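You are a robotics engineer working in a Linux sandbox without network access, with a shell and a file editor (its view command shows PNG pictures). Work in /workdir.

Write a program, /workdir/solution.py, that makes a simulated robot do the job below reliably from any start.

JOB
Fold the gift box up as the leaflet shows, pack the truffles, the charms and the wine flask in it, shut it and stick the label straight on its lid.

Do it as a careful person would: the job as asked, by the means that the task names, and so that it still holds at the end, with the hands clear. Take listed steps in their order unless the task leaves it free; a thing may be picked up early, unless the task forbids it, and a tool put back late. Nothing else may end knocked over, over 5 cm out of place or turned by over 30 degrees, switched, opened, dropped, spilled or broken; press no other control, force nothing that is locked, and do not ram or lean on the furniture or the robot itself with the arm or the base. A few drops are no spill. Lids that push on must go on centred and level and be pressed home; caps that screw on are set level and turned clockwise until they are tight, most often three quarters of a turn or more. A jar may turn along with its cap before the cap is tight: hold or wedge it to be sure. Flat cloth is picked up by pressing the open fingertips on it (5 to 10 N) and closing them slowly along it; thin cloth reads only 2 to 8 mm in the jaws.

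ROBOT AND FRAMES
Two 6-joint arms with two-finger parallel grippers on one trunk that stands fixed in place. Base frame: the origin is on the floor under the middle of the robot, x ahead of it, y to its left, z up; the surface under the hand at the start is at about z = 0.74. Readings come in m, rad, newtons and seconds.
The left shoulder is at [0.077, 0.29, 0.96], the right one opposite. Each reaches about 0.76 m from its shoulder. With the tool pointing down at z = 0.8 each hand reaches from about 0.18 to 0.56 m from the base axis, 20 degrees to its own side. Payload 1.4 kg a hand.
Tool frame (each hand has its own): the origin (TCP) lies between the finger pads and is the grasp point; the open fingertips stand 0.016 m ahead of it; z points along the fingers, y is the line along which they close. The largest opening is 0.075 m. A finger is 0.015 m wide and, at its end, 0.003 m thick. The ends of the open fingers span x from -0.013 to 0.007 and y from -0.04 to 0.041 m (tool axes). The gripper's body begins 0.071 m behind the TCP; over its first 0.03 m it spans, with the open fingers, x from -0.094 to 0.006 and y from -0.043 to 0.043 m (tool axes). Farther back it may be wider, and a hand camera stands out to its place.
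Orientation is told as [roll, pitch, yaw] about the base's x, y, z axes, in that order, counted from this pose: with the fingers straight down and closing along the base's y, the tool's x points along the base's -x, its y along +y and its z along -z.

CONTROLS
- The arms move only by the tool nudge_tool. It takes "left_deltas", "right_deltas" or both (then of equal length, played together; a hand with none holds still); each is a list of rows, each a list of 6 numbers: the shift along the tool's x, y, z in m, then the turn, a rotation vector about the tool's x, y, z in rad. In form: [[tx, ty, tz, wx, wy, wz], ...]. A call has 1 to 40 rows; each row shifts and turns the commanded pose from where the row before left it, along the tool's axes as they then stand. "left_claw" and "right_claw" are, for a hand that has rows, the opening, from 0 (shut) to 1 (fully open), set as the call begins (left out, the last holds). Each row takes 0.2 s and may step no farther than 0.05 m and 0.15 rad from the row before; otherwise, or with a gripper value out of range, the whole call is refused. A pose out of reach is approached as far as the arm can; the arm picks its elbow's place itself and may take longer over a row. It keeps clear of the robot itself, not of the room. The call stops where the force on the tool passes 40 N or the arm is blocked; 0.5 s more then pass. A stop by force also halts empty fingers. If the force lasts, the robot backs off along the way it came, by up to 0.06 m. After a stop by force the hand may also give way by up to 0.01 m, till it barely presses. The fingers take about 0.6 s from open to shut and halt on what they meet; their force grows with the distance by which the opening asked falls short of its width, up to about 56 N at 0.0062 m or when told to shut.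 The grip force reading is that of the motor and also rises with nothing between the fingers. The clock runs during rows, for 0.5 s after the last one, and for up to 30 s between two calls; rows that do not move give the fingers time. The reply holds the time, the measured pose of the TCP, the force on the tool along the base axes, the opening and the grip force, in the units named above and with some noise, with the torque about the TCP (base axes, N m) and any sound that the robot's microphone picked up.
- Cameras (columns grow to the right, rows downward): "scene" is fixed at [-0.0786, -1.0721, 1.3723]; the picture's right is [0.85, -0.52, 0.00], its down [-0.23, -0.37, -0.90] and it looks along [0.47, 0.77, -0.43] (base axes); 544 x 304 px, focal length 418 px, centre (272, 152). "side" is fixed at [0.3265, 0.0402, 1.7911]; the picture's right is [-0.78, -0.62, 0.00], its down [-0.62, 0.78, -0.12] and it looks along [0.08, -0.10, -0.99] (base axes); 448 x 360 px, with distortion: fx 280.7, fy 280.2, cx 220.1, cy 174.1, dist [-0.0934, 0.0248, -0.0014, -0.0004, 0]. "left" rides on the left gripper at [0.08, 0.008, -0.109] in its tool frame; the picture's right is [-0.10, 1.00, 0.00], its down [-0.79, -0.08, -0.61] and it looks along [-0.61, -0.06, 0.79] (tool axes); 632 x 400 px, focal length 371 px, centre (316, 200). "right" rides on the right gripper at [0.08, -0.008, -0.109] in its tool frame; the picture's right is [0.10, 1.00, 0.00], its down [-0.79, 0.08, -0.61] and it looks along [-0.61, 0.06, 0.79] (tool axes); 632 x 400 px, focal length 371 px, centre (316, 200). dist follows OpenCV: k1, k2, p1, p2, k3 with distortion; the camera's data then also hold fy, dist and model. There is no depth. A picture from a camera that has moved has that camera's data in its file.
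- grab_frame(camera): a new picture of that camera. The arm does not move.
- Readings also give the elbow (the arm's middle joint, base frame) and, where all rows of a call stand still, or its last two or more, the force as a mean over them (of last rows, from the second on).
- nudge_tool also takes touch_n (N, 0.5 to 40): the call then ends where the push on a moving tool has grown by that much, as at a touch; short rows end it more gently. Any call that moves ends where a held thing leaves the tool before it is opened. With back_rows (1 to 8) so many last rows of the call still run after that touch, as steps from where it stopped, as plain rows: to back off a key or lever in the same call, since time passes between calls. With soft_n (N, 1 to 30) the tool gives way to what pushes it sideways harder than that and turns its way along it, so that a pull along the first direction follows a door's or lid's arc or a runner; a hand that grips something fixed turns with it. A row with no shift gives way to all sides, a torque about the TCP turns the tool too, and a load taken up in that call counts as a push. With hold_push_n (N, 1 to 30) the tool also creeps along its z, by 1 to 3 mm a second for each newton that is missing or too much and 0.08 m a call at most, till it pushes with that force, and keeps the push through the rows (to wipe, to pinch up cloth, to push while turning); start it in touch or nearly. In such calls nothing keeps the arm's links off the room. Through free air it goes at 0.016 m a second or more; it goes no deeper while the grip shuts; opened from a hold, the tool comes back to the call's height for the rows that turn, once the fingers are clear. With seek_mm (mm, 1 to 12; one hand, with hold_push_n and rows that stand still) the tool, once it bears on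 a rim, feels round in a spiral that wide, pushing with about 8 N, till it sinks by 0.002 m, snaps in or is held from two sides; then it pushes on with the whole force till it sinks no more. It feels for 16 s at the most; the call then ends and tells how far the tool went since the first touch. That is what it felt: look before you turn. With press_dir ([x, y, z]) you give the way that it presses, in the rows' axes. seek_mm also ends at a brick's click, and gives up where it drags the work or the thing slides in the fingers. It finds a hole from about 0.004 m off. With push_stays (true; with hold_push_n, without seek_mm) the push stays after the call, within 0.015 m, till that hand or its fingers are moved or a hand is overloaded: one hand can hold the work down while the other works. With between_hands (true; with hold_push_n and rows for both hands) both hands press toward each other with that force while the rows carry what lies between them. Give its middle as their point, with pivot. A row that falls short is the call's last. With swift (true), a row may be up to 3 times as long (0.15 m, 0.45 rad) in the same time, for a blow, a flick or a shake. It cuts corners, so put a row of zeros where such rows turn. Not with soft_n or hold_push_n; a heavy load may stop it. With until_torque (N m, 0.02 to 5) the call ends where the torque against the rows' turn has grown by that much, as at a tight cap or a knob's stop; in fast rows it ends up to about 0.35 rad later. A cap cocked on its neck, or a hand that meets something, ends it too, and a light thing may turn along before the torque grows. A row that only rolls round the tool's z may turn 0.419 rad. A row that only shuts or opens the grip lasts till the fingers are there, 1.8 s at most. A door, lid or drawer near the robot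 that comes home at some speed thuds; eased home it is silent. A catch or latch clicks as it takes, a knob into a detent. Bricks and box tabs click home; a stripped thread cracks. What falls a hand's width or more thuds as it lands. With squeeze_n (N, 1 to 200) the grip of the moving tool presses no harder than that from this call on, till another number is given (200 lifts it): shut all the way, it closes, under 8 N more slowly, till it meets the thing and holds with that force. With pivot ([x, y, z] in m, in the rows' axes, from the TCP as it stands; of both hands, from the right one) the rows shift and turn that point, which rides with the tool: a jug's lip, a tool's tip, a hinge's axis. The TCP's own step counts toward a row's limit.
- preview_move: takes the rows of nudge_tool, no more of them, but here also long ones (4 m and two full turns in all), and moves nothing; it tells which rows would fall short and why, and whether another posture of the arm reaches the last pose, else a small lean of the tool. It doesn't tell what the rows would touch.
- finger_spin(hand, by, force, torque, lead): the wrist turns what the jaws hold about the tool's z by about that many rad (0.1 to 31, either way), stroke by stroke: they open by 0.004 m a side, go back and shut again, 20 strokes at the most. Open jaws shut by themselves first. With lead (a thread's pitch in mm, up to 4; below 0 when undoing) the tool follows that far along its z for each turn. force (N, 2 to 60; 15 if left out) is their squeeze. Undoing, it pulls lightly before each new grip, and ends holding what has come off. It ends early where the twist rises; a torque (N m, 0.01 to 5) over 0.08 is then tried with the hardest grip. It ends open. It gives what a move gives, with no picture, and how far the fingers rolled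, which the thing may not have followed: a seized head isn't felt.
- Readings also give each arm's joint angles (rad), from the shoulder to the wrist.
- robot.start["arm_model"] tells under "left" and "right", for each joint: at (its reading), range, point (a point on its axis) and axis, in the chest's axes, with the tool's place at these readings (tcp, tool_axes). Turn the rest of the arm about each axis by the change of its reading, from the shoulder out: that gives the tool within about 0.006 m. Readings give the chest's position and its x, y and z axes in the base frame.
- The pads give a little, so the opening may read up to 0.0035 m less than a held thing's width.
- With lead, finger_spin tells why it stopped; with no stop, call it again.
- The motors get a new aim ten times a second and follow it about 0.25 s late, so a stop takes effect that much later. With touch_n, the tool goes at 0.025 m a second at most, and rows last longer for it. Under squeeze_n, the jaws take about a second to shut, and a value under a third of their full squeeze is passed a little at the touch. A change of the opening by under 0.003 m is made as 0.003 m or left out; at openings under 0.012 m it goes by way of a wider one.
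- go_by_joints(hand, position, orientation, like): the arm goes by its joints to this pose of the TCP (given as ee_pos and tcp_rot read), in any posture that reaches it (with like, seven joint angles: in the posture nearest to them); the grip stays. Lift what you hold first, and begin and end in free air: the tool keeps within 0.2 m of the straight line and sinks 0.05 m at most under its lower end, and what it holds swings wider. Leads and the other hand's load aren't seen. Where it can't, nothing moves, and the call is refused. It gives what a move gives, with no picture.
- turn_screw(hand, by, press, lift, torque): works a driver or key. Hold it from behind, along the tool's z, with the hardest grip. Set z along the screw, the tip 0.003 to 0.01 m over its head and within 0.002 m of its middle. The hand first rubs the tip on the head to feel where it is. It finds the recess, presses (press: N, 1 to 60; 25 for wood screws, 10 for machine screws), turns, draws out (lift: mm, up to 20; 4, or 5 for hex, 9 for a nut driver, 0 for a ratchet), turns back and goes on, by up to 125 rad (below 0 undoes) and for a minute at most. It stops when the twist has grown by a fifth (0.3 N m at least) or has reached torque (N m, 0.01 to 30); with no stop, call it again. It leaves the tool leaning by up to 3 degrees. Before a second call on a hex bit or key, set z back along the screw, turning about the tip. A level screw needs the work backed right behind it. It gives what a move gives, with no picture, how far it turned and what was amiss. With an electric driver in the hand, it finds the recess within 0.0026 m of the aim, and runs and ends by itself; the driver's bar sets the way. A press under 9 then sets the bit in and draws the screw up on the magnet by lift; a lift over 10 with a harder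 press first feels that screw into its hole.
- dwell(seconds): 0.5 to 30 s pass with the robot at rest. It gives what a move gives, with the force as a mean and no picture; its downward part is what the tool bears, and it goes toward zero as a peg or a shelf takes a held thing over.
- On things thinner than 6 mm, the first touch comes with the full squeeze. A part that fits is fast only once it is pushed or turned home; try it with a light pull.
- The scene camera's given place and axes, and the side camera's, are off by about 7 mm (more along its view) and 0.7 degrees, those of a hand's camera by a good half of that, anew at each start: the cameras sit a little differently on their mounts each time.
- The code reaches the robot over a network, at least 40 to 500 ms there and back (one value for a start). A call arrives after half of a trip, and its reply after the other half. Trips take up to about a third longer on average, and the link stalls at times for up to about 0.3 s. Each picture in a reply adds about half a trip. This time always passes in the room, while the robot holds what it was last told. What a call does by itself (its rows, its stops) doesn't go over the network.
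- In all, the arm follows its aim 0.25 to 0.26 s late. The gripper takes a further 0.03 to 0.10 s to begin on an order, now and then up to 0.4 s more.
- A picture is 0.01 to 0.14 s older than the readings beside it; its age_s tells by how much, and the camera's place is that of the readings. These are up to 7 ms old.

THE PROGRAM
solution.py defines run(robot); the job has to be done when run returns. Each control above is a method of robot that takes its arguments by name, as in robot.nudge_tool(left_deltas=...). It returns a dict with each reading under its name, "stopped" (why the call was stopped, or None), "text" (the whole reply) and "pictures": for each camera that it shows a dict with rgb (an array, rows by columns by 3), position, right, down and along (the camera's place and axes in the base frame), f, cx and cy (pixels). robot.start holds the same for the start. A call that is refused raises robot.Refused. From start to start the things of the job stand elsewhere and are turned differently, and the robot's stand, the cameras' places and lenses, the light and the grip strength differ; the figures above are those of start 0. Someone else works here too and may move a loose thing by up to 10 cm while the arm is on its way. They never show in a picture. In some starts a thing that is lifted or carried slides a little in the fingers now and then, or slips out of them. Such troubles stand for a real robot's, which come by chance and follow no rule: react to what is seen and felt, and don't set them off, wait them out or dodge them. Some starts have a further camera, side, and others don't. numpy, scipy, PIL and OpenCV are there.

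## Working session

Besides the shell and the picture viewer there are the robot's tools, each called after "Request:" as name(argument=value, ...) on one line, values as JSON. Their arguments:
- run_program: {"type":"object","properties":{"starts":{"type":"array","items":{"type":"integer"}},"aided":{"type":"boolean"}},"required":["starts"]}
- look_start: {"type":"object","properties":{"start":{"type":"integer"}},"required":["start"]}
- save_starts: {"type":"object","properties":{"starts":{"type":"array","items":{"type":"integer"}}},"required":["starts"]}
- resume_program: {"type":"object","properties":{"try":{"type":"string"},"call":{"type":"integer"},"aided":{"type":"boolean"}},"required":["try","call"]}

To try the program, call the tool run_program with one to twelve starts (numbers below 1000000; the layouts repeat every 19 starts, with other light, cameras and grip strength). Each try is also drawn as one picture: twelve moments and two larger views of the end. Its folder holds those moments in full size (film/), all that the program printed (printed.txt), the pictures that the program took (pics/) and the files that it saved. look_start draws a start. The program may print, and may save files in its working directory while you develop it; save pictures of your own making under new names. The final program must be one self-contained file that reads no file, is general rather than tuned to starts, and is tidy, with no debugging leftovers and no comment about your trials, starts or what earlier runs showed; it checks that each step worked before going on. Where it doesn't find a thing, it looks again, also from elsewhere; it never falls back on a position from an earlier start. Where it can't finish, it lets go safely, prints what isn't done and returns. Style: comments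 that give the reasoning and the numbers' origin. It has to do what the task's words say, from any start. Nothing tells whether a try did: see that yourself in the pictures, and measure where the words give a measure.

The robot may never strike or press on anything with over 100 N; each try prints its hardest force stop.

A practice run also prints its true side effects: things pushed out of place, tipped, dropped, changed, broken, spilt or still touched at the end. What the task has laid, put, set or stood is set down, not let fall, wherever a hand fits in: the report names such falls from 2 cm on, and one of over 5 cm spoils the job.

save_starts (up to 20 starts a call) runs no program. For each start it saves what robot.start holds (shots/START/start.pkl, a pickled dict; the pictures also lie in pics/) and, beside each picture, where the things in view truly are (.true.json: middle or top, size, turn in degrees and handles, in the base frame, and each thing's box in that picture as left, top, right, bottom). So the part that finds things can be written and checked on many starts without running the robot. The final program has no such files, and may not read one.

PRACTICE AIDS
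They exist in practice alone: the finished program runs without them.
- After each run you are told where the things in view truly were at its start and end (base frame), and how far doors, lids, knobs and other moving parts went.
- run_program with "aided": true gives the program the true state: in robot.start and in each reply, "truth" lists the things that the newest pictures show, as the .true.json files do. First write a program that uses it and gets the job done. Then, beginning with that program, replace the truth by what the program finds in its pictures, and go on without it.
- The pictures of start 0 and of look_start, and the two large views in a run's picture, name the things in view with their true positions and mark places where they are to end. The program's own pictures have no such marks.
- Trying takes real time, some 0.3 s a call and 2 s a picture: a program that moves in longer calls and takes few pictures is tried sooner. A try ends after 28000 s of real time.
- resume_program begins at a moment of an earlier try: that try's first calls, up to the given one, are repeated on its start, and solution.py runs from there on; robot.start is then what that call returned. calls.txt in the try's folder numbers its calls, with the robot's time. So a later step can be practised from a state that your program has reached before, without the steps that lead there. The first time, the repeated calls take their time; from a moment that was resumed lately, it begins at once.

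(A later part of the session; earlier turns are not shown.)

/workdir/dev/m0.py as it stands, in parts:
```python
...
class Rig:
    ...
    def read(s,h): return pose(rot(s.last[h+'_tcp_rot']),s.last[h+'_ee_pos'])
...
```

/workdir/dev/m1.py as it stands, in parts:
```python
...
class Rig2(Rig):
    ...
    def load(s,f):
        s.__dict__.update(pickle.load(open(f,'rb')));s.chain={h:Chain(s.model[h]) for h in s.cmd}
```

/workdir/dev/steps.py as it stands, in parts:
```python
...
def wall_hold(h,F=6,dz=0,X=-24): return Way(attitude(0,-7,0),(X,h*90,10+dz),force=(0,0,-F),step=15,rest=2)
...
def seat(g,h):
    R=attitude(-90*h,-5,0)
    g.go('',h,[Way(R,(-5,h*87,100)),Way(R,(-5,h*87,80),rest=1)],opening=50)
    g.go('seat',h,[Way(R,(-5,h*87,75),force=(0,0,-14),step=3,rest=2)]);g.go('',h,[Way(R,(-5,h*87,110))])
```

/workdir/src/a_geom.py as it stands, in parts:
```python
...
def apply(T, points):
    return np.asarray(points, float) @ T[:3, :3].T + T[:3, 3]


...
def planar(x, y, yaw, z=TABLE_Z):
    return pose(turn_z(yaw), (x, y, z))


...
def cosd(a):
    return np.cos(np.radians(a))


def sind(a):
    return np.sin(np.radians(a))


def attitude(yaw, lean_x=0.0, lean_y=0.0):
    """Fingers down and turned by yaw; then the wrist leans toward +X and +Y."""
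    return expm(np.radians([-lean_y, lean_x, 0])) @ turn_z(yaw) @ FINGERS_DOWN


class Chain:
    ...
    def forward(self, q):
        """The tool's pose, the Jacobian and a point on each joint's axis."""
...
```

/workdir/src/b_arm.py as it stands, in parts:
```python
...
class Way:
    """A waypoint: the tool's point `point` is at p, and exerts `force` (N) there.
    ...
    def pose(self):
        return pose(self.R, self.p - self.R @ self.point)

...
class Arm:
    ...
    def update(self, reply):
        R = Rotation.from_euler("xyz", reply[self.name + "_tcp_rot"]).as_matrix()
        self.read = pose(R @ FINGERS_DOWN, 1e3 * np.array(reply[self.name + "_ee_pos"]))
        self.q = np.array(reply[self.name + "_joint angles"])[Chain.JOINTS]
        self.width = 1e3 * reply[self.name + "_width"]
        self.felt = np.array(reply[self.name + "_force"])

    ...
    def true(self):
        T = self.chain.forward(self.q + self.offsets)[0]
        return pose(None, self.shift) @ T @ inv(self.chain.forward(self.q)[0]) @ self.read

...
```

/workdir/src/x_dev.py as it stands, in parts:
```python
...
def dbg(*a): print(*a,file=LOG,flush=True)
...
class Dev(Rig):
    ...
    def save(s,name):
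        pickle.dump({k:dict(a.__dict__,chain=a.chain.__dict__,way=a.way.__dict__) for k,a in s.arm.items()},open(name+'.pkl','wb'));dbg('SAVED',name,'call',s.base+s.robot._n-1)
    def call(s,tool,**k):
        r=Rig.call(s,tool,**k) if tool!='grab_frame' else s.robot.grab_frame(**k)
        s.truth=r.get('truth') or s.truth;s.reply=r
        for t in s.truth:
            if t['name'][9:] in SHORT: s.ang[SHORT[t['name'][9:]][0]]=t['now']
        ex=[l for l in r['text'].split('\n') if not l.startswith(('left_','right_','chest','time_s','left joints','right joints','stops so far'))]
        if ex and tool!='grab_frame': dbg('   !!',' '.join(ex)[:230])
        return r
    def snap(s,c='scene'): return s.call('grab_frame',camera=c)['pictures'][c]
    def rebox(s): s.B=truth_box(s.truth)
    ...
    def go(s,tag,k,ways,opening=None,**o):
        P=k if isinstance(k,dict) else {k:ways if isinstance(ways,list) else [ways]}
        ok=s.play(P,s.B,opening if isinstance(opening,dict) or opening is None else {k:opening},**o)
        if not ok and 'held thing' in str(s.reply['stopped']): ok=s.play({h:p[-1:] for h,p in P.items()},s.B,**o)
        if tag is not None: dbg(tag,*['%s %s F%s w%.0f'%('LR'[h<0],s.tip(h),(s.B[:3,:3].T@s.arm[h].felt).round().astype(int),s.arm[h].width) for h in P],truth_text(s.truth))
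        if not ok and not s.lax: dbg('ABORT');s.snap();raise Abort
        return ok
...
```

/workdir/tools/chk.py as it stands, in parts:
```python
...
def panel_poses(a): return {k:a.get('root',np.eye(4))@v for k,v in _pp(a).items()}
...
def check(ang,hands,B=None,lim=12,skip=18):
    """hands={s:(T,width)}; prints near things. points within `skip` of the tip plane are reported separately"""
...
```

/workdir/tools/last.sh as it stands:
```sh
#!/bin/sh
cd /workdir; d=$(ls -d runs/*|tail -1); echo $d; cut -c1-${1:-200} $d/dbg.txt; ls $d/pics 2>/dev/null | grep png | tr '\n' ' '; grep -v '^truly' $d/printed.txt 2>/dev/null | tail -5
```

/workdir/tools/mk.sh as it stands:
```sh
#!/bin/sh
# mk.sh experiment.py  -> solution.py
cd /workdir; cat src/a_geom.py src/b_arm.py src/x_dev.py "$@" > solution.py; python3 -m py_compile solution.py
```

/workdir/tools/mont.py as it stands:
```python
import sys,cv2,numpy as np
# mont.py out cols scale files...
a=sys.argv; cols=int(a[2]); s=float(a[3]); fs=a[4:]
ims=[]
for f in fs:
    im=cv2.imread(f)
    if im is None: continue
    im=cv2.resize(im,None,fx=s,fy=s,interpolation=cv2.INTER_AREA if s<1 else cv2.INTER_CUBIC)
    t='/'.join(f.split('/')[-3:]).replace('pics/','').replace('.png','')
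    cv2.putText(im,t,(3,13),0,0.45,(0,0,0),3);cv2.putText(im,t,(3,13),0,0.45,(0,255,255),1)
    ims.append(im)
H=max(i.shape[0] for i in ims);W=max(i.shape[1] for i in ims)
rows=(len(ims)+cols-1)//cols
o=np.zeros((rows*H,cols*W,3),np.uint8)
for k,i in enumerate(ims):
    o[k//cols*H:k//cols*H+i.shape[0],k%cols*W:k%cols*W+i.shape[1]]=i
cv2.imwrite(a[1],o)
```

```bash
cd /workdir; python3 - <<'E'
import json,glob
for s in (7,3):
    d=json.load(open(sorted(glob.glob('shots/%d/pics/*scene.true.json'%s))[0]))
    for t in d['things']:
        if not t['name'].startswith('gift box '): print({k:v for k,v in t.items() if k!='box'})
E
cat tools/layouts.py; python3 tools/layouts.py
```

```text
{'name': 'gift box', 'centre': [0.383, 0.024, 0.741], 'size': [0.186, 0.113, 0.003], 'yaw': -70.0, 'tilt': 0, 'foot_top_z': [0.74, 0.743]}
{'name': 'truffles', 'centre': [0.388, 0.352, 0.753], 'size': [0.105, 0.05, 0.017], 'yaw': 74.0, 'tilt': 0, 'foot_top_z': [0.745, 0.762]}
{'name': 'charms', 'centre': [0.47, 0.328, 0.753], 'size': [0.08, 0.05, 0.016], 'yaw': 74.0, 'tilt': 0, 'foot_top_z': [0.745, 0.761]}
{'name': 'wine flask', 'centre': [0.307, 0.376, 0.755], 'size': [0.046, 0.1, 0.02], 'yaw': 164.0, 'tilt': 0, 'foot_top_z': [0.745, 0.765]}
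{'name': 'label', 'centre': [0.395, -0.358, 0.815], 'size': [0.07, 0.08, 0.0], 'yaw': -105.0, 'tilt': 0, 'foot_top_z': [0.814, 0.816]}
{'name': 'gift tray', 'centre': [0.388, 0.352, 0.746], 'size': [0.15, 0.27, 0.012], 'yaw': 74.0, 'tilt': 0, 'foot_top_z': [0.74, 0.752]}
{'name': 'gift box', 'centre': [0.29, -0.083, 0.741], 'size': [0.186, 0.113, 0.003], 'yaw': -113.0, 'tilt': 0, 'foot_top_z': [0.74, 0.743]}
{'name': 'truffles', 'centre': [0.336, 0.305, 0.753], 'size': [0.105, 0.05, 0.017], 'yaw': 82.0, 'tilt': 0, 'foot_top_z': [0.745, 0.762]}
{'name': 'charms', 'centre': [0.42, 0.292, 0.753], 'size': [0.08, 0.05, 0.016], 'yaw': 82.0, 'tilt': 0, 'foot_top_z': [0.745, 0.761]}
{'name': 'wine flask', 'centre': [0.252, 0.317, 0.755], 'size': [0.046, 0.1, 0.02], 'yaw': 172.0, 'tilt': 0, 'foot_top_z': [0.745, 0.765]}
{'name': 'label', 'centre': [0.331, -0.458, 0.815], 'size': [0.07, 0.08, 0.0], 'yaw': -71.0, 'tilt': 0, 'foot_top_z': [0.814, 0.816]}
import sys,json,glob;sys.path.insert(0,'/workdir/tools')
from chk import *
def things(s):
    T={}
    for f in glob.glob(f'/workdir/shots/{s}/pics/*.true.json'):
        for t in json.load(open(f))['things']: T[t['name']]=t
    return T
def rectp(c,yaw,a,b): return apply(planar(c[0],c[1],yaw),[(-a/2,-b/2,0),(a/2,-b/2,0),(a/2,b/2,0),(-a/2,b/2,0)])
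if __name__=='__main__':
  ims=[]
  for s in range(19):
    T=things(s);d=pickle.load(open(f'/workdir/shots/{s}/start.pkl','rb'));p=d['pictures']['scene'];sc=.3
    X,Y=np.meshgrid(np.arange(800,80,-1/sc),np.arange(520,-560,-1/sc),indexing='ij');C=(np.stack([X,Y,X*0+740],-1)-1e3*np.array(p['position']))@np.array([p['right'],p['down'],p['along']]).T
    im=cv2.remap(p['rgb'][...,::-1].copy(),(C[...,0]/C[...,2]*p['f']+p['cx']-.5).astype('f4'),(C[...,1]/C[...,2]*p['f']+p['cy']-.5).astype('f4'),cv2.INTER_LINEAR)
    f=lambda P:np.c_[(520-P[:,1])*sc,(800-P[:,0])*sc].astype('i4')
    b=T['gift box'];B=planar(b['centre'][0]*1e3,b['centre'][1]*1e3,b['yaw']+90)
    t=T.get('gift tray',T['truffles']);cv2.polylines(im,[f(rectp(np.array(t['centre'])*1e3,T['truffles']['yaw'],150,270))],True,(255,255,0),1)
    l=T['label'];c=np.array(l['centre'][:2])*1e3+43*np.array([cosd(l['yaw']+90),sind(l['yaw']+90)]);cv2.polylines(im,[f(rectp(c,l['yaw'],120,118))],True,(0,255,0),1)
    for n in PANELS: cv2.polylines(im,[f(apply(planar(320,-40,0),[(*q,0) for q in PANELS[n][3]]))],True,(0,255,255),1)
    cv2.putText(im,'%d y%.0f'%(s,b['yaw']+90),(3,14),0,.5,(255,255,255),2);ims.append(im)
  ims.append(ims[0]*0);cv2.imwrite('/workdir/v/a.png',np.vstack([np.hstack(ims[i:i+4]) for i in range(0,20,4)]))
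```

```bash
cd /workdir; cat >> dev/steps.py <<'E'
LIDB=86
def wing_grip(s,ph,lam=50,back=0,F=0,u=192,v=120,lid=0):
    T=panel_poses({'back':LIDB,'lid':lid,('wing',s):ph})['wing',s];z=np.array([-cosd(lam),-s*sind(lam),0]);x=np.array([-sind(lam),s*cosd(lam),0])
    return Way(T[:3,:3]@np.c_[x,np.cross(z,x),z],apply(T,np.array([u,s*v,1])-back*z),force=(0,0,-F),step=20)
def wing_at(h,ph,yaw,lx,ly,gap=4,F=0):
    T=panel_poses({'back':LIDB,('wing',h):ph})['wing',h];return Way(attitude(h*yaw,lx,h*ly),apply(T,(192,h*130,-gap)),force=F*T[:3,2],step=9)
WING=((0,10,0,45,4,1),(30,25,-7,43,4,3),(60,42,-15,40,4,3),(90,55,-24,36,4,3),(120,60,-32,34,4,3),(148,60,-38,34,4,3))
def tuck_at(h,t,lx,gap=4,F=0):
    T=panel_poses({'back':LIDB,'tuck':t})['tuck'];return Way(attitude(0,lx,h*20),apply(T,(237+46,h*20,-gap)),force=F*T[:3,2],step=9)
TUCK=((0,-12,6,1),(25,-15,5,4),(50,-18,4,4),(80,-22,3,4),(110,-28,4,4),(146,-35,5,4))
E
cat > v/t.py <<'E'
import sys;sys.path.insert(0,'/workdir/tools')
from chk import *
import chk
exec(open('/workdir/src/b_arm.py').read());exec(open('/workdir/dev/steps.py').read())
base={'front':86,'back':86}
for s in(1,-1): base.update({('front ear',s):90,('back ear',s):90,('outer',s):90,('top',s):90,('inner',s):90})
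for B in(planar(320,30,0),planar(320,-60,0)):
  print()
  for a in WING: print('wl',a[0],check({**base,('wing',1):a[0]},{1:(wing_at(1,*a).pose(),0),-1:(wing_grip(-1,0).pose(),2)},B,8))
  for a in WING: print('wr',a[0],check({**base,('wing',-1):a[0],('wing',1):55},{-1:(wing_at(-1,*a).pose(),0),1:(wing_grip(1,55).pose(),2)},B,8))
  for a in TUCK: print('t',a[0],check({**base,('wing',-1):82,('wing',1):55,'tuck':a[0]},{-1:(tuck_at(-1,*a).pose(),0),1:(wing_grip(1,55).pose(),2)},B,8))
E
python3 v/t.py
```

```text
wl 0 L wingL:1@5,-7,-2 | R wingR:1@-5,1,-5 | hands:243 ctl:279
wl 30 L wingL:3@5,-7,-2 | R wingR:1@-5,1,-5 | hands:239 ctl:279
wl 60 L wingL:6@5,-7,-2 | R wingR:1@-5,1,-5 | hands:225 ctl:270
wl 90 L (wingL:0) | R wingR:1@-5,1,-5 | hands:203 ctl:251
wl 120 L (wingL:1) | R wingR:1@-5,1,-5 | hands:178 ctl:229
wl 148 L (wingL:3) | R wingR:1@-5,1,-5 | hands:157 ctl:209
wr 0 R wingR:1@5,7,-2 | L wingL:1@-10,1,-3 | hands:215 ctl:262
wr 30 R wingR:3@5,7,-2 | L wingL:1@-10,1,-3 | hands:206 ctl:256
wr 60 R wingR:6@5,7,-2 | L wingL:1@-10,1,-3 | hands:189 ctl:241
wr 90 R (wingR:0) | L wingL:1@-10,1,-3 | hands:156 ctl:218
wr 120 R (wingR:1) | L wingL:1@-10,1,-3 | hands:130 ctl:192
wr 148 R (wingR:3) | L wingL:1@-10,1,-3 | hands:110 ctl:173
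t 0 R tuck:1@1,-9,-7 | L wingL:1@-10,1,-3 | hands:86 ctl:127
t 25 R tuck:2@5,-7,-2 | L wingL:1@-10,1,-3 | hands:77 ctl:116
t 50 R tuck:7@5,-7,-2 | L wingL:1@-10,1,-3 | hands:69 ctl:110
t 80 R (tuck:0) | L wingL:1@-10,1,-3 | hands:63 ctl:104
t 110 R (tuck:3) | L wingL:1@-10,1,-3 | hands:59 ctl:101
t 146 R (tuck:3) | L wingL:1@-10,1,-3 | hands:62 ctl:99

wl 0 L wingL:1@5,-7,-2 | R wingR:1@-5,1,-5 | hands:243 ctl:279
wl 30 L wingL:3@5,-7,-2 | R wingR:1@-5,1,-5 | hands:239 ctl:279
wl 60 L wingL:6@5,-7,-2 | R wingR:1@-5,1,-5 | hands:225 ctl:270
wl 90 L (wingL:0) | R wingR:1@-5,1,-5 | hands:203 ctl:251
wl 120 L (wingL:1) | R wingR:1@-5,1,-5 | hands:178 ctl:229
wl 148 L (wingL:3) | R wingR:1@-5,1,-5 | hands:157 ctl:209
wr 0 R wingR:1@5,7,-2 | L wingL:1@-10,1,-3 | hands:215 ctl:262
wr 30 R wingR:3@5,7,-2 | L wingL:1@-10,1,-3 | hands:206 ctl:256
wr 60 R wingR:6@5,7,-2 | L wingL:1@-10,1,-3 | hands:189 ctl:241
wr 90 R (wingR:0) | L wingL:1@-10,1,-3 | hands:156 ctl:218
wr 120 R (wingR:1) | L wingL:1@-10,1,-3 | hands:130 ctl:192
wr 148 R (wingR:3) | L wingL:1@-10,1,-3 | hands:110 ctl:173
t 0 R tuck:1@1,-9,-7 | L wingL:1@-10,1,-3 | hands:86 ctl:123
t 25 R tuck:2@5,-7,-2 | L wingL:1@-10,1,-3 | hands:77 ctl:110
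t 50 R tuck:7@5,-7,-2 | L wingL:1@-10,1,-3 | hands:69 ctl:103
t 80 R (tuck:0) | L wingL:1@-10,1,-3 | hands:63 ctl:104
t 110 R (tuck:3) | L wingL:1@-10,1,-3 | hands:59 ctl:101
t 146 R (tuck:3) | L wingL:1@-10,1,-3 | hands:62 ctl:99
```

```bash
cd /workdir; cat >> dev/steps.py <<'E'
def unhold(g,h):
    w=wall_hold(h,0);g.go('op',h,[w],opening=26);g.go('',h,[Way(w.R,w.p+[0,0,90])])
def thing(g,n):
    for c in(None,'scene','left','right'):
        if c: g.snap(c)
        for t in g.truth:
            if t['name']==n: return t
def pack(g):
    h=1;top=3
    for n,H in(('truffles',17),('charms',16),('wine flask',20)):
        t=thing(g,n);yaw=(t['yaw']-(90 if n=='wine flask' else 0))%180-90;box=g.B;g.B=planar(t['centre'][0]*1e3,t['centre'][1]*1e3,yaw)
        R=attitude(-90);g.go('',h,[Way(R,(0,0,120)),Way(R,(0,0,50),rest=1)],opening=72);g.snap('left')
        g.go('at',h,[Way(R,(0,0,8),step=12,rest=1)]);g.go('grip',h,[Way(R,(0,0,8),rest=5)],opening=0,squeeze_n=25)
        g.go('',h,[Way(R,(0,0,105),step=25)]);g.B=box
        g.go('',h,[Way(R,(2,14,105),step=30,rest=1),Way(R,(2,14,top+12),step=20)]);g.go('set',h,[Way(R,(2,14,top+3),force=(0,0,-4),step=4,rest=1)])
        g.go('op',h,[Way(R,(2,14,top+4),rest=2)],opening=60,squeeze_n=200);g.go('',h,[Way(R,(2,14,110))]);top+=H;dbg(thing(g,n));g.rebox()
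def wing_hold(g,s,ph0,ph):
    w=wing_grip(s,ph0,back=60);g.go('',s,[Way(w.R,w.p+[0,s*10,30]),w,wing_grip(s,ph0)],opening=44)
    w=wing_grip(s,ph0);w.rest=3;g.go('grip',s,[w],opening=0);g.go('hold',s,[wing_grip(s,ph,F=6)])
def wing_leave(g,s,ph):
    w=wing_grip(s,ph);w.rest=2;g.go('',s,[wing_grip(s,ph)]);g.go('op',s,[w],opening=30);g.go('',s,[wing_grip(s,ph,back=70)])
def wing(g,h):
    w=wing_at(h,*WING[0][:4],16);g.go('',h,[Way(w.R,w.p+[-20,h*75,60]),Way(w.R,w.p+[0,h*45,35]),w],opening=0)
    for a in WING: g.go('w%d'%a[0],h,wing_at(h,*a))
    g.call('dwell',seconds=3);w=wing_at(h,85,55,-24,36,14);g.go('',h,[wing_at(h,*WING[4][:4]),w,Way(w.R,w.p+[-20,h*50,40],step=20)])
def tuck(g,h):
    w=tuck_at(h,0,-12,16);g.go('',h,[Way(w.R,w.p+[-40,h*90,30]),Way(w.R,w.p+[0,h*20,32]),w],opening=0)
    for a in TUCK: g.go('t%d'%a[0],h,tuck_at(h,*a))
    g.call('dwell',seconds=3);w=tuck_at(h,70,-22,20);g.go('',h,[tuck_at(h,*TUCK[4][:2]),w])
E
cat > dev/g7.py <<'E'
def main(robot):
    g=Dev(robot,'056_start7/s13',179);s=-1;h=1
    unhold(g,s);seat(g,s);g.go('',s,Way(attitude(45,0,-20),(-30,-230,170)))
    g.B=planar(320,30,0);g.go('carry',h,[wall_hold(h,0,3),wall_hold(h,4)]);g.snap();g.rebox()
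    unhold(g,h);seat(g,h);g.snap();g.rebox();g.save('s14')
    pack(g);g.save('s15')
    wing_hold(g,-1,0,0);g.rebox();wing(g,1);g.snap();g.rebox();g.save('s16')
    wing_hold(g,1,80,55);wing_leave(g,-1,0);g.rebox();wing(g,-1);g.snap();g.rebox();g.save('s17');tuck(g,-1);g.snap();g.rebox();g.save('s18')
E
tools/mk.sh dev/steps.py dev/g7.py
```

```text
(no output)
```

Request:
resume_program(try="056_start7", call=179, aided=true)

```text
start 7: the program ran to its end; ended at 328 s after 4 calls; force stops 0; side effects: gift box left side is still touched; gift box left inner is still touched; gift box flap is still touched; picture: runs/057_start7/film.png
truly, at the start (base frame, m): gift box middle [0.383, 0.024, 0.741], turned -70.0 degrees; truffles middle [0.388, 0.352, 0.753], turned 74.0 degrees; gift box inside top [0.387, 0.026, 0.743], turned -70.0 degrees; charms middle [0.47, 0.328, 0.753], turned 74.0 degrees; wine flask middle [0.307, 0.376, 0.755], turned 164.0 degrees; label middle [0.395, -0.358, 0.815], turned -105.0 degrees; gift box left inner wall middle [0.313, 0.218, 0.741], turned to 0.0 degrees (shut 90.0, open 0.0); gift box left wall top middle [0.326, 0.182, 0.741], turned to 0.0 degrees (shut 90.0, open 0.0); gift box left outer wall middle [0.339, 0.146, 0.741], turned to -0.0 degrees (shut 90.0, open 0.0); gift box front wall middle [0.297, -0.007, 0.741], turned to 0.0 degrees (shut 90.0, open 0.0); gift box right front ear middle [0.338, -0.115, 0.741], turned to -0.0 degrees (shut 90.0, open 0.0); gift box left back ear middle [0.429, 0.164, 0.741], turned to 0.0 degrees (shut 90.0, open 0.0); gift box left front ear middle [0.259, 0.101, 0.741], turned to -0.0 degrees (shut 90.0, open 0.0); gift tray middle [0.388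, 0.352, 0.746], turned 74.0 degrees; gift box right outer wall middle [0.428, -0.097, 0.741], turned to -0.0 degrees (shut 90.0, open 0.0); gift box left lid wing middle [0.517, 0.189, 0.741], turned to 0.0 degrees (shut 90.0, open 0.0)
truly, at the end (base frame, m): gift box middle [0.328, 0.098, 0.741], turned -91.0 degrees; gift box inside top [0.332, 0.098, 0.743], turned -91.0 degrees; charms middle [0.47, 0.328, 0.753], turned 74.0 degrees; wine flask middle [0.307, 0.376, 0.755], turned 164.0 degrees; label middle [0.395, -0.358, 0.815], turned -105.0 degrees; gift box left front ear middle [0.293, 0.188, 0.779], turned to 89.6 degrees (shut 90.0, open 0.0); gift box left outer wall middle [0.329, 0.191, 0.777], turned to 90.0 degrees (shut 90.0, open 0.0); gift box left inner wall middle [0.329, 0.184, 0.779], turned to 103.8 degrees (shut 90.0, open 0.0); gift box right wall top middle [0.327, 0.007, 0.813], turned to 74.9 degrees (shut 90.0, open 0.0); gift box left wall top middle [0.329, 0.187, 0.813], turned to 76.5 degrees (shut 90.0, open 0.0); gift box left back ear middle [0.365, 0.187, 0.779], turned to 89.6 degrees (shut 90.0, open 0.0); gift box right inner wall middle [0.327, 0.011, 0.779], turned to 104.3 degrees (shut 90.0, open 0.0); gift box right outer wall middle [0.327, 0.004, 0.777], turned to 89.7 degrees (shut 90.0, open 0.0); gift box right front ear middle [0.291, 0.008, 0.779], turned to 89.5 degrees (shut 90.0, open 0.0); gift box right back ear middle [0.363, 0.007, 0.779], turned to 89.5 degrees (shut 90.0, open 0.0); gift box right lid wing middle [0.404, -0.012, 0.865], turned to 1.1 degrees (shut 90.0, open 0.0)
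truly, parts that move: gift box left inner wall turns from 90 (shut) to 0 (open) degrees: 0 at the start, 0 to 110.3 on the way, 103.8 at the end; gift box left wall top turns from 90 (shut) to 0 (open) degrees: 0 at the start, 0 to 94.9 on the way, 76.5 at the end; gift box left outer wall turns from 90 (shut) to 0 (open) degrees: -0 at the start, -0 to 90 on the way, 90 at the end; gift box front wall turns from 90 (shut) to 0 (open) degrees: 0 at the start, 0 to 85 on the way, 82.7 at the end; gift box right front ear turns from 90 (shut) to 0 (open) degrees: -0 at the start, -0 to 92.4 on the way, 89.5 at the end; gift box left back ear turns from 90 (shut) to 0 (open) degrees: 0 at the start, 0 to 89.6 on the way, 89.6 at the end; gift box left front ear turns from 90 (shut) to 0 (open) degrees: -0 at the start, -0 to 89.6 on the way, 89.6 at the end; gift box right outer wall turns from 90 (shut) to 0 (open) degrees: -0 at the start, -0.5 to 90.6 on the way, 89.7 at the end
```

```bash
cd /workdir; tools/last.sh 190 | grep -v '^ \+[LR] ' | sed -E 's/ [lr](fe|be|o)=(89|90)//g' | tail -64
```

```text
runs/057_start7
op R [-24.6 -90.3  10.5] F[-1 -1  0] w26 B=83 F=83 box(328 98 742 y-1 t0) li=104 lt=76 ri=104 rt=75
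   !! right hand out of reach, approached as far as the arm can: row 12 (row 12: the arm would meet the other arm; short by 0.001 m and 0.122 rad)
ABORT
219_scene.png 223_scene.png 
```

```bash
cd /workdir; cat >> dev/steps.py <<'E'
def park(g,s): g.go('',s,Way(attitude(-s*45,0,s*15),(-30,s*230,170)))
E
python3 - <<'E'
s=open('/workdir/dev/g7.py').read()
a=s.index("    unhold(g,s)");b=s.index("    pack(g)")
s=s[:a]+"    unhold(g,s);unhold(g,h);park(g,h);seat(g,s);park(g,s);seat(g,h);g.snap();g.rebox();g.save('s14')\n"+s[b:]
open('/workdir/dev/g7.py','w').write(s)
E
tools/mk.sh dev/steps.py dev/g7.py
```

```text
(no output)
```

Request:
resume_program(try="056_start7", call=179, aided=true)

```text
start 7: the program ran to its end; ended at 374 s after 30 calls; force stops 1, the hardest at 68 N; side effects: gb charms is still touched; gift box left side is still touched; picture: runs/058_start7/film.png
truly, at the start (base frame, m): gift box middle [0.383, 0.024, 0.741], turned -70.0 degrees; truffles middle [0.388, 0.352, 0.753], turned 74.0 degrees; gift box inside top [0.387, 0.026, 0.743], turned -70.0 degrees; charms middle [0.47, 0.328, 0.753], turned 74.0 degrees; wine flask middle [0.307, 0.376, 0.755], turned 164.0 degrees; label middle [0.395, -0.358, 0.815], turned -105.0 degrees; gift box left inner wall middle [0.313, 0.218, 0.741], turned to 0.0 degrees (shut 90.0, open 0.0); gift box left wall top middle [0.326, 0.182, 0.741], turned to 0.0 degrees (shut 90.0, open 0.0); gift box left outer wall middle [0.339, 0.146, 0.741], turned to -0.0 degrees (shut 90.0, open 0.0); gift box front wall middle [0.297, -0.007, 0.741], turned to 0.0 degrees (shut 90.0, open 0.0); gift box right front ear middle [0.338, -0.115, 0.741], turned to -0.0 degrees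 (shut 90.0, open 0.0); gift box left back ear middle [0.429, 0.164, 0.741], turned to 0.0 degrees (shut 90.0, open 0.0); gift box left front ear middle [0.259, 0.101, 0.741], turned to -0.0 degrees (shut 90.0, open 0.0); gift tray middle [0.388, 0.352, 0.746], turned 74.0 degrees; gift box right outer wall middle [0.428, -0.097, 0.741], turned to -0.0 degrees (shut 90.0, open 0.0); gift box left lid wing middle [0.517, 0.189, 0.741], turned to 0.0 degrees (shut 90.0, open 0.0)
truly, at the end (base frame, m): gift box middle [0.382, -0.024, 0.798], turned -61.0 degrees; truffles middle [0.394, 0.349, 0.753], turned 74.0 degrees; gift box inside top [0.384, -0.023, 0.794], turned -61.0 degrees; charms middle [0.331, 0.125, 0.814], turned 88.0 degrees; wine flask middle [0.307, 0.376, 0.755], turned 164.0 degrees; label middle [0.395, -0.358, 0.815], turned -105.0 degrees; gift box left outer wall middle [0.369, 0.075, 0.798], turned to 89.6 degrees (shut 90.0, open 0.0); gift box left inner wall middle [0.373, 0.069, 0.798], turned to 88.3 degrees (shut 90.0, open 0.0); gift box left wall top middle [0.402, 0.089, 0.798], turned to 91.1 degrees (shut 90.0, open 0.0); gift box left lid wing middle [0.441, 0.131, 0.742], turned to 0.1 degrees (shut 90.0, open 0.0); gift box front wall middle [0.413, -0.007, 0.855], turned to 89.4 degrees (shut 90.0, open 0.0); gift box back wall middle [0.414, -0.007, 0.742], turned to 90.3 degrees (shut 90.0, open 0.0); gift box lid middle [0.493, 0.036, 0.742], turned to 0.1 degrees (shut 90.0, open 0.0); gift box right outer wall middle [0.458, -0.089, 0.798], turned to 89.7 degrees (shut 90.0, open 0.0); gift box right inner wall middle [0.456, -0.082, 0.798], turned to 99.8 degrees (shut 90.0, open 0.0); gift tray middle [0.388, 0.352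, 0.746], turned 74.0 degrees
truly, parts that move: gift box left inner wall turns from 90 (shut) to 0 (open) degrees: 0 at the start, 0 to 103.8 on the way, 88.3 at the end; gift box left wall top turns from 90 (shut) to 0 (open) degrees: 0 at the start, 0 to 94.8 on the way, 91.1 at the end; gift box left outer wall turns from 90 (shut) to 0 (open) degrees: -0 at the start, -0 to 90 on the way, 89.6 at the end; gift box front wall turns from 90 (shut) to 0 (open) degrees: 0 at the start, 0 to 89.4 on the way, 89.4 at the end; gift box right front ear turns from 90 (shut) to 0 (open) degrees: -0 at the start, -0 to 89.6 on the way, 89.5 at the end; gift box left back ear turns from 90 (shut) to 0 (open) degrees: 0 at the start, 0 to 89.6 on the way, 89.5 at the end; gift box left front ear turns from 90 (shut) to 0 (open) degrees: -0 at the start, -0 to 89.6 on the way, 89.5 at the end; gift box right outer wall turns from 90 (shut) to 0 (open) degrees: -0 at the start, -0 to 90 on the way, 89.7 at the end
```

```bash
cd /workdir; tools/last.sh 190 | grep -v '^ \+[LR] ' | sed -E 's/ [lr](fe|be|o|t|i)=(89|90|91)//g' | tail -64
```

```text
runs/058_start7
op R [-24.4 -90.3  10.4] F[-1 -2  0] w26 box(328 98 742 y-1 t0) li=104 lt=76 ri=104 rt=75
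op L [-24.4  90.3  10.7] F[ 1 -1  0] w26 box(329 99 745 y-1 t3) li=103 lt=76 ri=104 rt=75
   !! heard: click, click
seat R [ -8.9 -86.1  73.5] F[ 2  0 20] w50 B=83 F=83 box(330 100 741 y-2 t0) ri=99 rt=80
   !! heard: click, click
seat L [-8.3 84.7 75.2] F[ 1 -1 22] w50 B=88 F=89 L=-2 box(330 100 742 y-2 t0) li=86 lt=95
SAVED s14 call 192
at L [-0.6  0.1  9.2] F[0 0 1] w72 box(331 102 741 y-4 t0) li=86 lt=94 rt=80
grip L [-0.5  0.3  8.3] F[-1 -1  0] w50 box(331 102 741 y-4 t0) li=86 lt=94 rt=80
   !! stopped in row 4 (left hand): the held thing left the tool; the commanded pose is now the measured one
   !! the left forearm leant on something, up to 20 N
set L [-0.0 13.2  5.9] F[-1  1  5] w0 B=87 F=89 box(333 103 743 y-3 t1) li=86 lt=94 ri=100 rt=80
op L [ 7.7 12.2  8.8] F[-1  0  6] w59 B=85 F=89 box(329 102 744 y1 t2) li=88 ri=100 rt=80
{'name': 'truffles', 'centre': [0.394, 0.349, 0.753], 'size': [0.105, 0.05, 0.017], 'yaw': 74.0, 'tilt': 0, 'foot_top_z': [0.745, 0.762]}
at L [0.1 0.8 9.5] F[-1 -1  2] w72 B=89 box(389 107 798 y-4 t89) li=88
grip L [-0.4  0.1  8.1] F[0 1 0] w49 B=89 box(389 107 798 y-4 t89) li=88
   !! stopped in row 14 (left hand): the force on the tool passed its limit at 68 N (the readings are from after the stop); the commanded pose is now the measured one
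ABORT
220_scene.png 234_scene.png 236_left.png 247_left.png 252_scene.png 
```

```bash
cd /workdir; python3 tools/mont.py v/a.png 3 .66 runs/058_start7/pics/236_left.png runs/058_start7/film/0[3-7]*.png; grep -n 'row 4\|leant' runs/058_start7/calls.txt | head; sed -n 1,3p runs/058_start7/calls.txt | cut -c1-300
```

```text
1 2.1 s nudge_tool
2 4.9 s nudge_tool
3 5.1 s grab_frame
```

View /workdir/v/a.png

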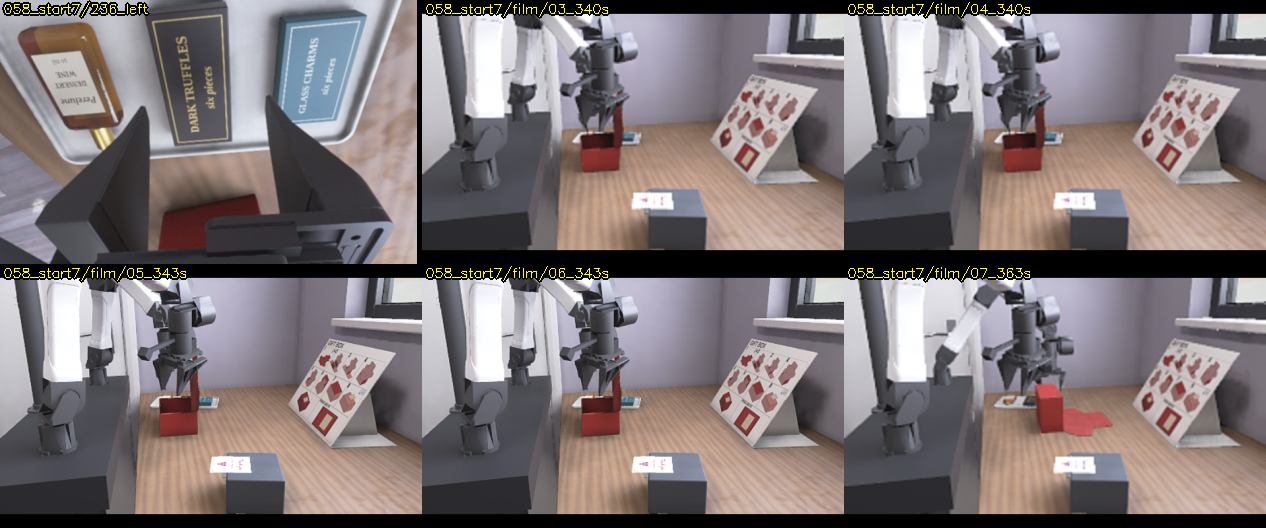

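```bash
cd /workdir
python3 - <<'E'
s=open('/workdir/dev/steps.py').read()
s=s.replace("""        t=thing(g,n);yaw""","""      for k in range(3):
        t=thing(g,n);yaw""").replace("""        g.go('',h,[Way(R,(0,0,105),step=25)]);g.B=box
""","""        g.go('lift',h,[Way(R,(0,0,20),step=6),Way(R,(0,0,105),step=25)]);g.B=box
        if g.arm[h].width<30: continue
""").replace("top+=H;dbg(thing(g,n));g.rebox()","top+=H;dbg(thing(g,n));break").replace("squeeze_n=25","squeeze_n=30")
open('/workdir/dev/steps.py','w').write(s)
E
cat > dev/g7.py <<'E'
def main(robot):
    g=Dev(robot,'058_start7/s14',192);s=-1;h=1
    park(g,h);seat(g,s);g.rebox();g.go('',s,[Way(attitude(90,0,-30),(-5,-170,170))])
    wing_hold(g,-1,0,0);g.rebox();g.go('back',s,[wing_grip(s,0,F=5,lid=-22)])
    pack(g);g.go('',h,[Way(attitude(-60),(-20,150,160))]);g.go('fwd',s,[wing_grip(s,0,F=6)]);g.snap();g.rebox();g.save('s15')
    wing(g,1);g.snap();g.rebox();g.save('s16')
    wing_hold(g,1,80,55);wing_leave(g,-1,0);g.rebox();wing(g,-1);g.snap();g.rebox();g.save('s17');tuck(g,-1);g.snap();g.rebox();g.save('s18')
E
tools/mk.sh dev/steps.py dev/g7.py
```

```text
(no output)
```

Request:
resume_program(try="058_start7", call=192, aided=true)

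```text
start 7: the program ran to its end; ended at 418 s after 41 calls; force stops 0; side effects: gift box right dust is still touched; charms was let fall 3 cm into its place; wine flask was let fall 3 cm into its place; picture: runs/059_start7/film.png
truly, at the start (base frame, m): gift box middle [0.383, 0.024, 0.741], turned -70.0 degrees; truffles middle [0.388, 0.352, 0.753], turned 74.0 degrees; gift box inside top [0.387, 0.026, 0.743], turned -70.0 degrees; charms middle [0.47, 0.328, 0.753], turned 74.0 degrees; wine flask middle [0.307, 0.376, 0.755], turned 164.0 degrees; label middle [0.395, -0.358, 0.815], turned -105.0 degrees; gift box left inner wall middle [0.313, 0.218, 0.741], turned to 0.0 degrees (shut 90.0, open 0.0); gift box left wall top middle [0.326, 0.182, 0.741], turned to 0.0 degrees (shut 90.0, open 0.0); gift box left outer wall middle [0.339, 0.146, 0.741], turned to -0.0 degrees (shut 90.0, open 0.0); gift box front wall middle [0.297, -0.007, 0.741], turned to 0.0 degrees (shut 90.0, open 0.0); gift box right front ear middle [0.338, -0.115, 0.741], turned to -0.0 degrees (shut 90.0, open 0.0); gift box left back ear middle [0.429, 0.164, 0.741], turned to 0.0 degrees (shut 90.0, open 0.0); gift box left front ear middle [0.259, 0.101, 0.741], turned to -0.0 degrees (shut 90.0, open 0.0); gift tray middle [0.388, 0.352, 0.746], turned 74.0 degrees; gift box right outer wall middle [0.428, -0.097, 0.741], turned to -0.0 degrees (shut 90.0, open 0.0); gift box left lid wing middle [0.517, 0.189, 0.741], turned to 0.0 degrees (shut 90.0, open 0.0)
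truly, at the end (base frame, m): gift box middle [0.278, -0.145, 0.803], turned -14.0 degrees; gift box inside top [0.279, -0.142, 0.801], turned -14.0 degrees; charms middle [0.293, 0.156, 0.748], turned 87.0 degrees; wine flask middle [0.332, 0.111, 0.759], turned 177.0 degrees; label middle [0.395, -0.358, 0.815], turned -105.0 degrees; gift box right lid wing middle [0.388, -0.049, 0.855], turned to 71.8 degrees (shut 90.0, open 0.0); gift box right wall top middle [0.373, -0.106, 0.853], turned to 94.2 degrees (shut 90.0, open 0.0); gift box lid middle [0.308, -0.014, 0.821], turned to 6.0 degrees (shut 90.0, open 0.0); gift box right outer wall middle [0.372, -0.137, 0.836], turned to 89.6 degrees (shut 90.0, open 0.0); gift box right inner wall middle [0.365, -0.136, 0.835], turned to 85.2 degrees (shut 90.0, open 0.0); gift box tuck flap middle [0.309, 0.032, 0.884], turned to 53.9 degrees (shut 90.0, open 0.0); gift box left lid wing middle [0.204, 0.012, 0.804], turned to 0.8 degrees (shut 90.0, open 0.0); gift box back wall middle [0.297, -0.089, 0.773], turned to 89.3 degrees (shut 90.0, open 0.0); gift box front wall middle [0.268, -0.141, 0.869], turned to 89.5 degrees (shut 90.0, open 0.0); gift box left outer wall middle [0.193, -0.092, 0.807], turned to 89.6 degrees (shut 90.0, open 0.0); gift box left inner wall middle [0.2, -0.093, 0.808], turned to 88.1 degrees (shut 90.0, open 0.0)
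truly, parts that move: gift box left inner wall turns from 90 (shut) to 0 (open) degrees: 0 at the start, 0 to 103.8 on the way, 88.1 at the end; gift box left wall top turns from 90 (shut) to 0 (open) degrees: 0 at the start, 0 to 94.8 on the way, 91.3 at the end; gift box left outer wall turns from 90 (shut) to 0 (open) degrees: -0 at the start, -0 to 90 on the way, 89.6 at the end; gift box front wall turns from 90 (shut) to 0 (open) degrees: 0 at the start, 0 to 89.5 on the way, 89.5 at the end; gift box right front ear turns from 90 (shut) to 0 (open) degrees: -0 at the start, -0 to 90.1 on the way, 89.5 at the end; gift box left back ear turns from 90 (shut) to 0 (open) degrees: 0 at the start, 0 to 89.6 on the way, 89.5 at the end; gift box left front ear turns from 90 (shut) to 0 (open) degrees: -0 at the start, -0 to 89.6 on the way, 89.5 at the end; gift box right outer wall turns from 90 (shut) to 0 (open) degrees: -0 at the start, -0 to 90.4 on the way, 89.6 at the end
```

```bash
cd /workdir; tools/last.sh 190 | grep -v '^ \+[LR] ' | sed -E 's/ [lr](fe|be|o|t|i)=(89|90|91)//g' | tail -64
```

```text
runs/059_start7
seat R [ -9.3 -84.3  72.9] F[ 0 -1 17] w50 B=89 F=89 box(330 100 741 y-2 t0) ri=94 rt=87
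grip R [  65.0 -120.0  136.3] F[-2 -1 -1] w2 B=89 box(331 99 744 y-2 t2) ri=94 rt=86
hold R [  64.8 -120.5  134.4] F[ 2 -1  8] w2 B=89 box(332 99 744 y-2 t2) ri=94 rt=86
back R [  96.7 -121.0  124.7] F[-4 -1  2] w2 B=89 box(328 98 761 y-2 t20) lt=94 ri=94 rt=86
at L [-0.3 -0.0  8.1] F[0 0 1] w72 box(327 98 761 y-2 t21) ri=94 rt=86
grip L [-0.5  0.4  7.8] F[0 0 0] w49 B=89 box(327 98 761 y-2 t21) ri=94 rt=86
lift L [ -2.2   0.8 103.5] F[ 1  0 -1] w49 box(327 98 761 y-2 t21) lt=94 ri=94 rt=86
set L [ 1.3 12.4  7.7] F[-1 -2 14] w49 B=85 F=89 box(324 98 741 y-2 t0) li=86 lt=93 ri=94
op L [ 3.0 13.2  8.9] F[ 0 -1  7] w60 B=84 F=89 box(324 98 744 y-2 t3) li=88 lt=92 ri=94
{'name': 'truffles', 'centre': [0.336, 0.11, 0.762], 'size': [0.105, 0.05, 0.017], 'yaw': 89.0, 'tilt': 17, 'foot_top_z': [0.747, 0.778]}
at L [0.0 0.7 9.5] F[1 0 0] w72 B=89 L=-7 box(325 100 758 y-3 t17) ri=94 rt=85
grip L [0.1 0.5 8.3] F[-1  0  2] w49 B=89 L=-7 box(325 100 758 y-3 t17) ri=94 rt=85
lift L [ -1.3   0.3 103.5] F[-3  1 -1] w49 B=89 L=-7 box(325 100 758 y-3 t17) ri=94 rt=85
set L [-42.8  51.0  31.8] F[-10  11   7] w48 B=87 F=89 L=22 box(318 -141 801 y60 t72) ri=86 rt=94 rw=66
op L [-41.0  50.5  33.5] F[-10  10   5] w60 B=87 F=89 L=22 box(323 -142 800 y62 t71) ri=86 rt=94 rw=67
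{'name': 'charms', 'centre': [0.293, 0.156, 0.748], 'size': [0.08, 0.05, 0.016], 'yaw': 87.0, 'tilt': 0, 'foot_top_z': [0.74, 0.756]}
at L [-0.9  0.8  8.3] F[-2  0  0] w72 B=89 F=89 L=4 box(278 -86 785 y58 t47) ri=86 rt=94 rw=53
grip L [-0.4  0.2  8.0] F[1 0 0] w46 B=89 F=89 L=4 box(278 -86 785 y58 t47) ri=86 rt=94 rw=53
lift L [ -2.1  -0.8 103.2] F[ 0  1 -3] w46 B=89 F=89 L=4 box(278 -86 785 y58 t47) ri=86 rt=94 rw=53
set L [-15.3  12.4  39.8] F[-8  3  9] w46 B=89 F=89 L=21 T=102 box(303 -128 817 y64 t82) ri=85 rt=94 rw=54
op L [-13.1  15.8  40.8] F[-7  2  4] w60 B=89 F=89 L=20 T=101 box(302 -128 816 y65 t81) ri=85 rt=94 rw=54
{'name': 'wine flask', 'centre': [0.332, 0.111, 0.759], 'size': [0.046, 0.1, 0.02], 'yaw': 177.0, 'tilt': 26, 'foot_top_z': [0.74, 0.778]}
fwd R [  60.1 -130.5  124.1] F[ 3  2 -1] w2 B=89 F=90 L=6 T=54 box(278 -145 803 y76 t60) ri=85 rt=94 rw=72
SAVED s15 call 231
   !! left hand out of reach, approached as far as the arm can: row 18 (row 18: the arm would meet the robot's body; short by 0.009 m and 0.07 rad)
ABORT
235_scene.png 247_left.png 256_left.png 266_left.png 277_scene.png 279_scene.png 
```

```bash
cd /workdir
python3 - <<'E'
s=open('/workdir/dev/steps.py').read()
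s=s.replace("LIDB=86","LIDB=89")
s+='''
def lid_back(g,h,top=-66):
    def at(a,gap=4,F=0):
        T=panel_poses({'back':83,'lid':a})['lid'];return Way(attitude(0,-32,h*22),apply(T,(205,h*45,3+gap)),force=-F*T[:3,2],step=12)
    g.go('',{h:[Way(at(0).R,(-10,h*110,160)),at(0,20)],-h:[wall_hold(-h,14)]},None,opening={h:0})
    for a in(-20,-45,top): g.go('lid%d'%a,h,[at(a,4,3.5)])
    g.call('dwell',seconds=2);g.go('off',h,[at(-25),at(-10,20),Way(at(0).R,(-10,h*110,160))])
'''
open('/workdir/dev/steps.py','w').write(s)
E
cat > dev/g7.py <<'E'
def main(robot):
    g=Dev(robot,'056_start7/s13',179);s=-1;h=1
    unhold(g,h);lid_back(g,h,-58);g.snap();unhold(g,s);park(g,s);g.rebox();seat(g,h);park(g,h);g.rebox();seat(g,s);g.snap();g.rebox();g.save('s14')
    g.go('',s,[Way(attitude(90,0,-30),(-5,-170,170))]);L=g.ang['L'];dbg('lid',L)
    w=wing_grip(s,0,65,back=60,lid=L);g.go('',s,[Way(w.R,w.p+[0,s*10,30]),w,wing_grip(s,0,65,lid=L)],opening=44)
    w=wing_grip(s,0,65,lid=L);w.rest=3;g.go('grip',s,[w],opening=0);g.go('hold',s,[wing_grip(s,0,65,F=6,lid=L+6)]);g.rebox()
    pack(g);g.go('',h,[Way(attitude(-60),(-20,150,160))]);g.go('fwd',s,[wing_grip(s,0,65,F=7)]);g.snap();g.rebox();g.save('s15')
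    wing(g,1);g.snap();g.rebox();g.save('s16')
E
tools/mk.sh dev/steps.py dev/g7.py
```

```text
(no output)
```

Request:
resume_program(try="056_start7", call=179, aided=true)

```text
start 7: the program ran to its end; ended at 394 s after 40 calls; force stops 1, the hardest at 46 N; side effects: gift box right dust is still touched; gb charms is still touched; picture: runs/060_start7/film.png
truly, at the start (base frame, m): gift box middle [0.383, 0.024, 0.741], turned -70.0 degrees; truffles middle [0.388, 0.352, 0.753], turned 74.0 degrees; gift box inside top [0.387, 0.026, 0.743], turned -70.0 degrees; charms middle [0.47, 0.328, 0.753], turned 74.0 degrees; wine flask middle [0.307, 0.376, 0.755], turned 164.0 degrees; label middle [0.395, -0.358, 0.815], turned -105.0 degrees; gift box left inner wall middle [0.313, 0.218, 0.741], turned to 0.0 degrees (shut 90.0, open 0.0); gift box left wall top middle [0.326, 0.182, 0.741], turned to 0.0 degrees (shut 90.0, open 0.0); gift box left outer wall middle [0.339, 0.146, 0.741], turned to -0.0 degrees (shut 90.0, open 0.0); gift box front wall middle [0.297, -0.007, 0.741], turned to 0.0 degrees (shut 90.0, open 0.0); gift box right front ear middle [0.338, -0.115, 0.741], turned to -0.0 degrees (shut 90.0, open 0.0); gift box left back ear middle [0.429, 0.164, 0.741], turned to 0.0 degrees (shut 90.0, open 0.0); gift box left front ear middle [0.259, 0.101, 0.741], turned to -0.0 degrees (shut 90.0, open 0.0); gift tray middle [0.388, 0.352, 0.746], turned 74.0 degrees; gift box right outer wall middle [0.428, -0.097, 0.741], turned to -0.0 degrees (shut 90.0, open 0.0); gift box left lid wing middle [0.517, 0.189, 0.741], turned to 0.0 degrees (shut 90.0, open 0.0)
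truly, at the end (base frame, m): gift box middle [0.336, 0.096, 0.741], turned -104.0 degrees; gift box inside top [0.34, 0.095, 0.743], turned -104.0 degrees; charms middle [0.398, 0.246, 0.87], turned 97.0 degrees; wine flask middle [0.307, 0.376, 0.755], turned 164.0 degrees; label middle [0.395, -0.358, 0.815], turned -105.0 degrees; gift box right lid wing middle [0.395, -0.03, 0.857], turned to -6.0 degrees (shut 90.0, open 0.0); gift box left lid wing middle [0.444, 0.181, 0.859], turned to 0.9 degrees (shut 90.0, open 0.0); gift box left wall top middle [0.358, 0.183, 0.813], turned to 82.8 degrees (shut 90.0, open 0.0); gift box right wall top middle [0.315, 0.008, 0.813], turned to 89.5 degrees (shut 90.0, open 0.0); gift box left outer wall middle [0.359, 0.186, 0.777], turned to 89.7 degrees (shut 90.0, open 0.0); gift box left back ear middle [0.388, 0.176, 0.775], turned to 89.5 degrees (shut 90.0, open 0.0); gift box left inner wall middle [0.357, 0.179, 0.778], turned to 96.5 degrees (shut 90.0, open 0.0); gift box lid middle [0.418, 0.075, 0.859], turned to -32.6 degrees (shut 90.0, open 0.0); gift box left front ear middle [0.327, 0.191, 0.776], turned to 89.5 degrees (shut 90.0, open 0.0); gift box right outer wall middle [0.314, 0.005, 0.777], turned to 89.6 degrees (shut 90.0, open 0.0); gift box tuck flap middle [0.463, 0.064, 0.933], turned to -1.3 degrees (shut 90.0, open 0.0)
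truly, parts that move: gift box left inner wall turns from 90 (shut) to 0 (open) degrees: 0 at the start, 0 to 103.8 on the way, 96.5 at the end; gift box left wall top turns from 90 (shut) to 0 (open) degrees: 0 at the start, 0 to 82.8 on the way, 82.8 at the end; gift box left outer wall turns from 90 (shut) to 0 (open) degrees: -0 at the start, -0 to 90 on the way, 89.7 at the end; gift box front wall turns from 90 (shut) to 0 (open) degrees: 0 at the start, 0 to 89.4 on the way, 89.4 at the end; gift box right front ear turns from 90 (shut) to 0 (open) degrees: -0 at the start, -0 to 89.6 on the way, 89.5 at the end; gift box left back ear turns from 90 (shut) to 0 (open) degrees: 0 at the start, 0 to 89.6 on the way, 89.5 at the end; gift box left front ear turns from 90 (shut) to 0 (open) degrees: -0 at the start, -0 to 89.6 on the way, 89.5 at the end; gift box right outer wall turns from 90 (shut) to 0 (open) degrees: -0 at the start, -0 to 90.1 on the way, 89.6 at the end
```

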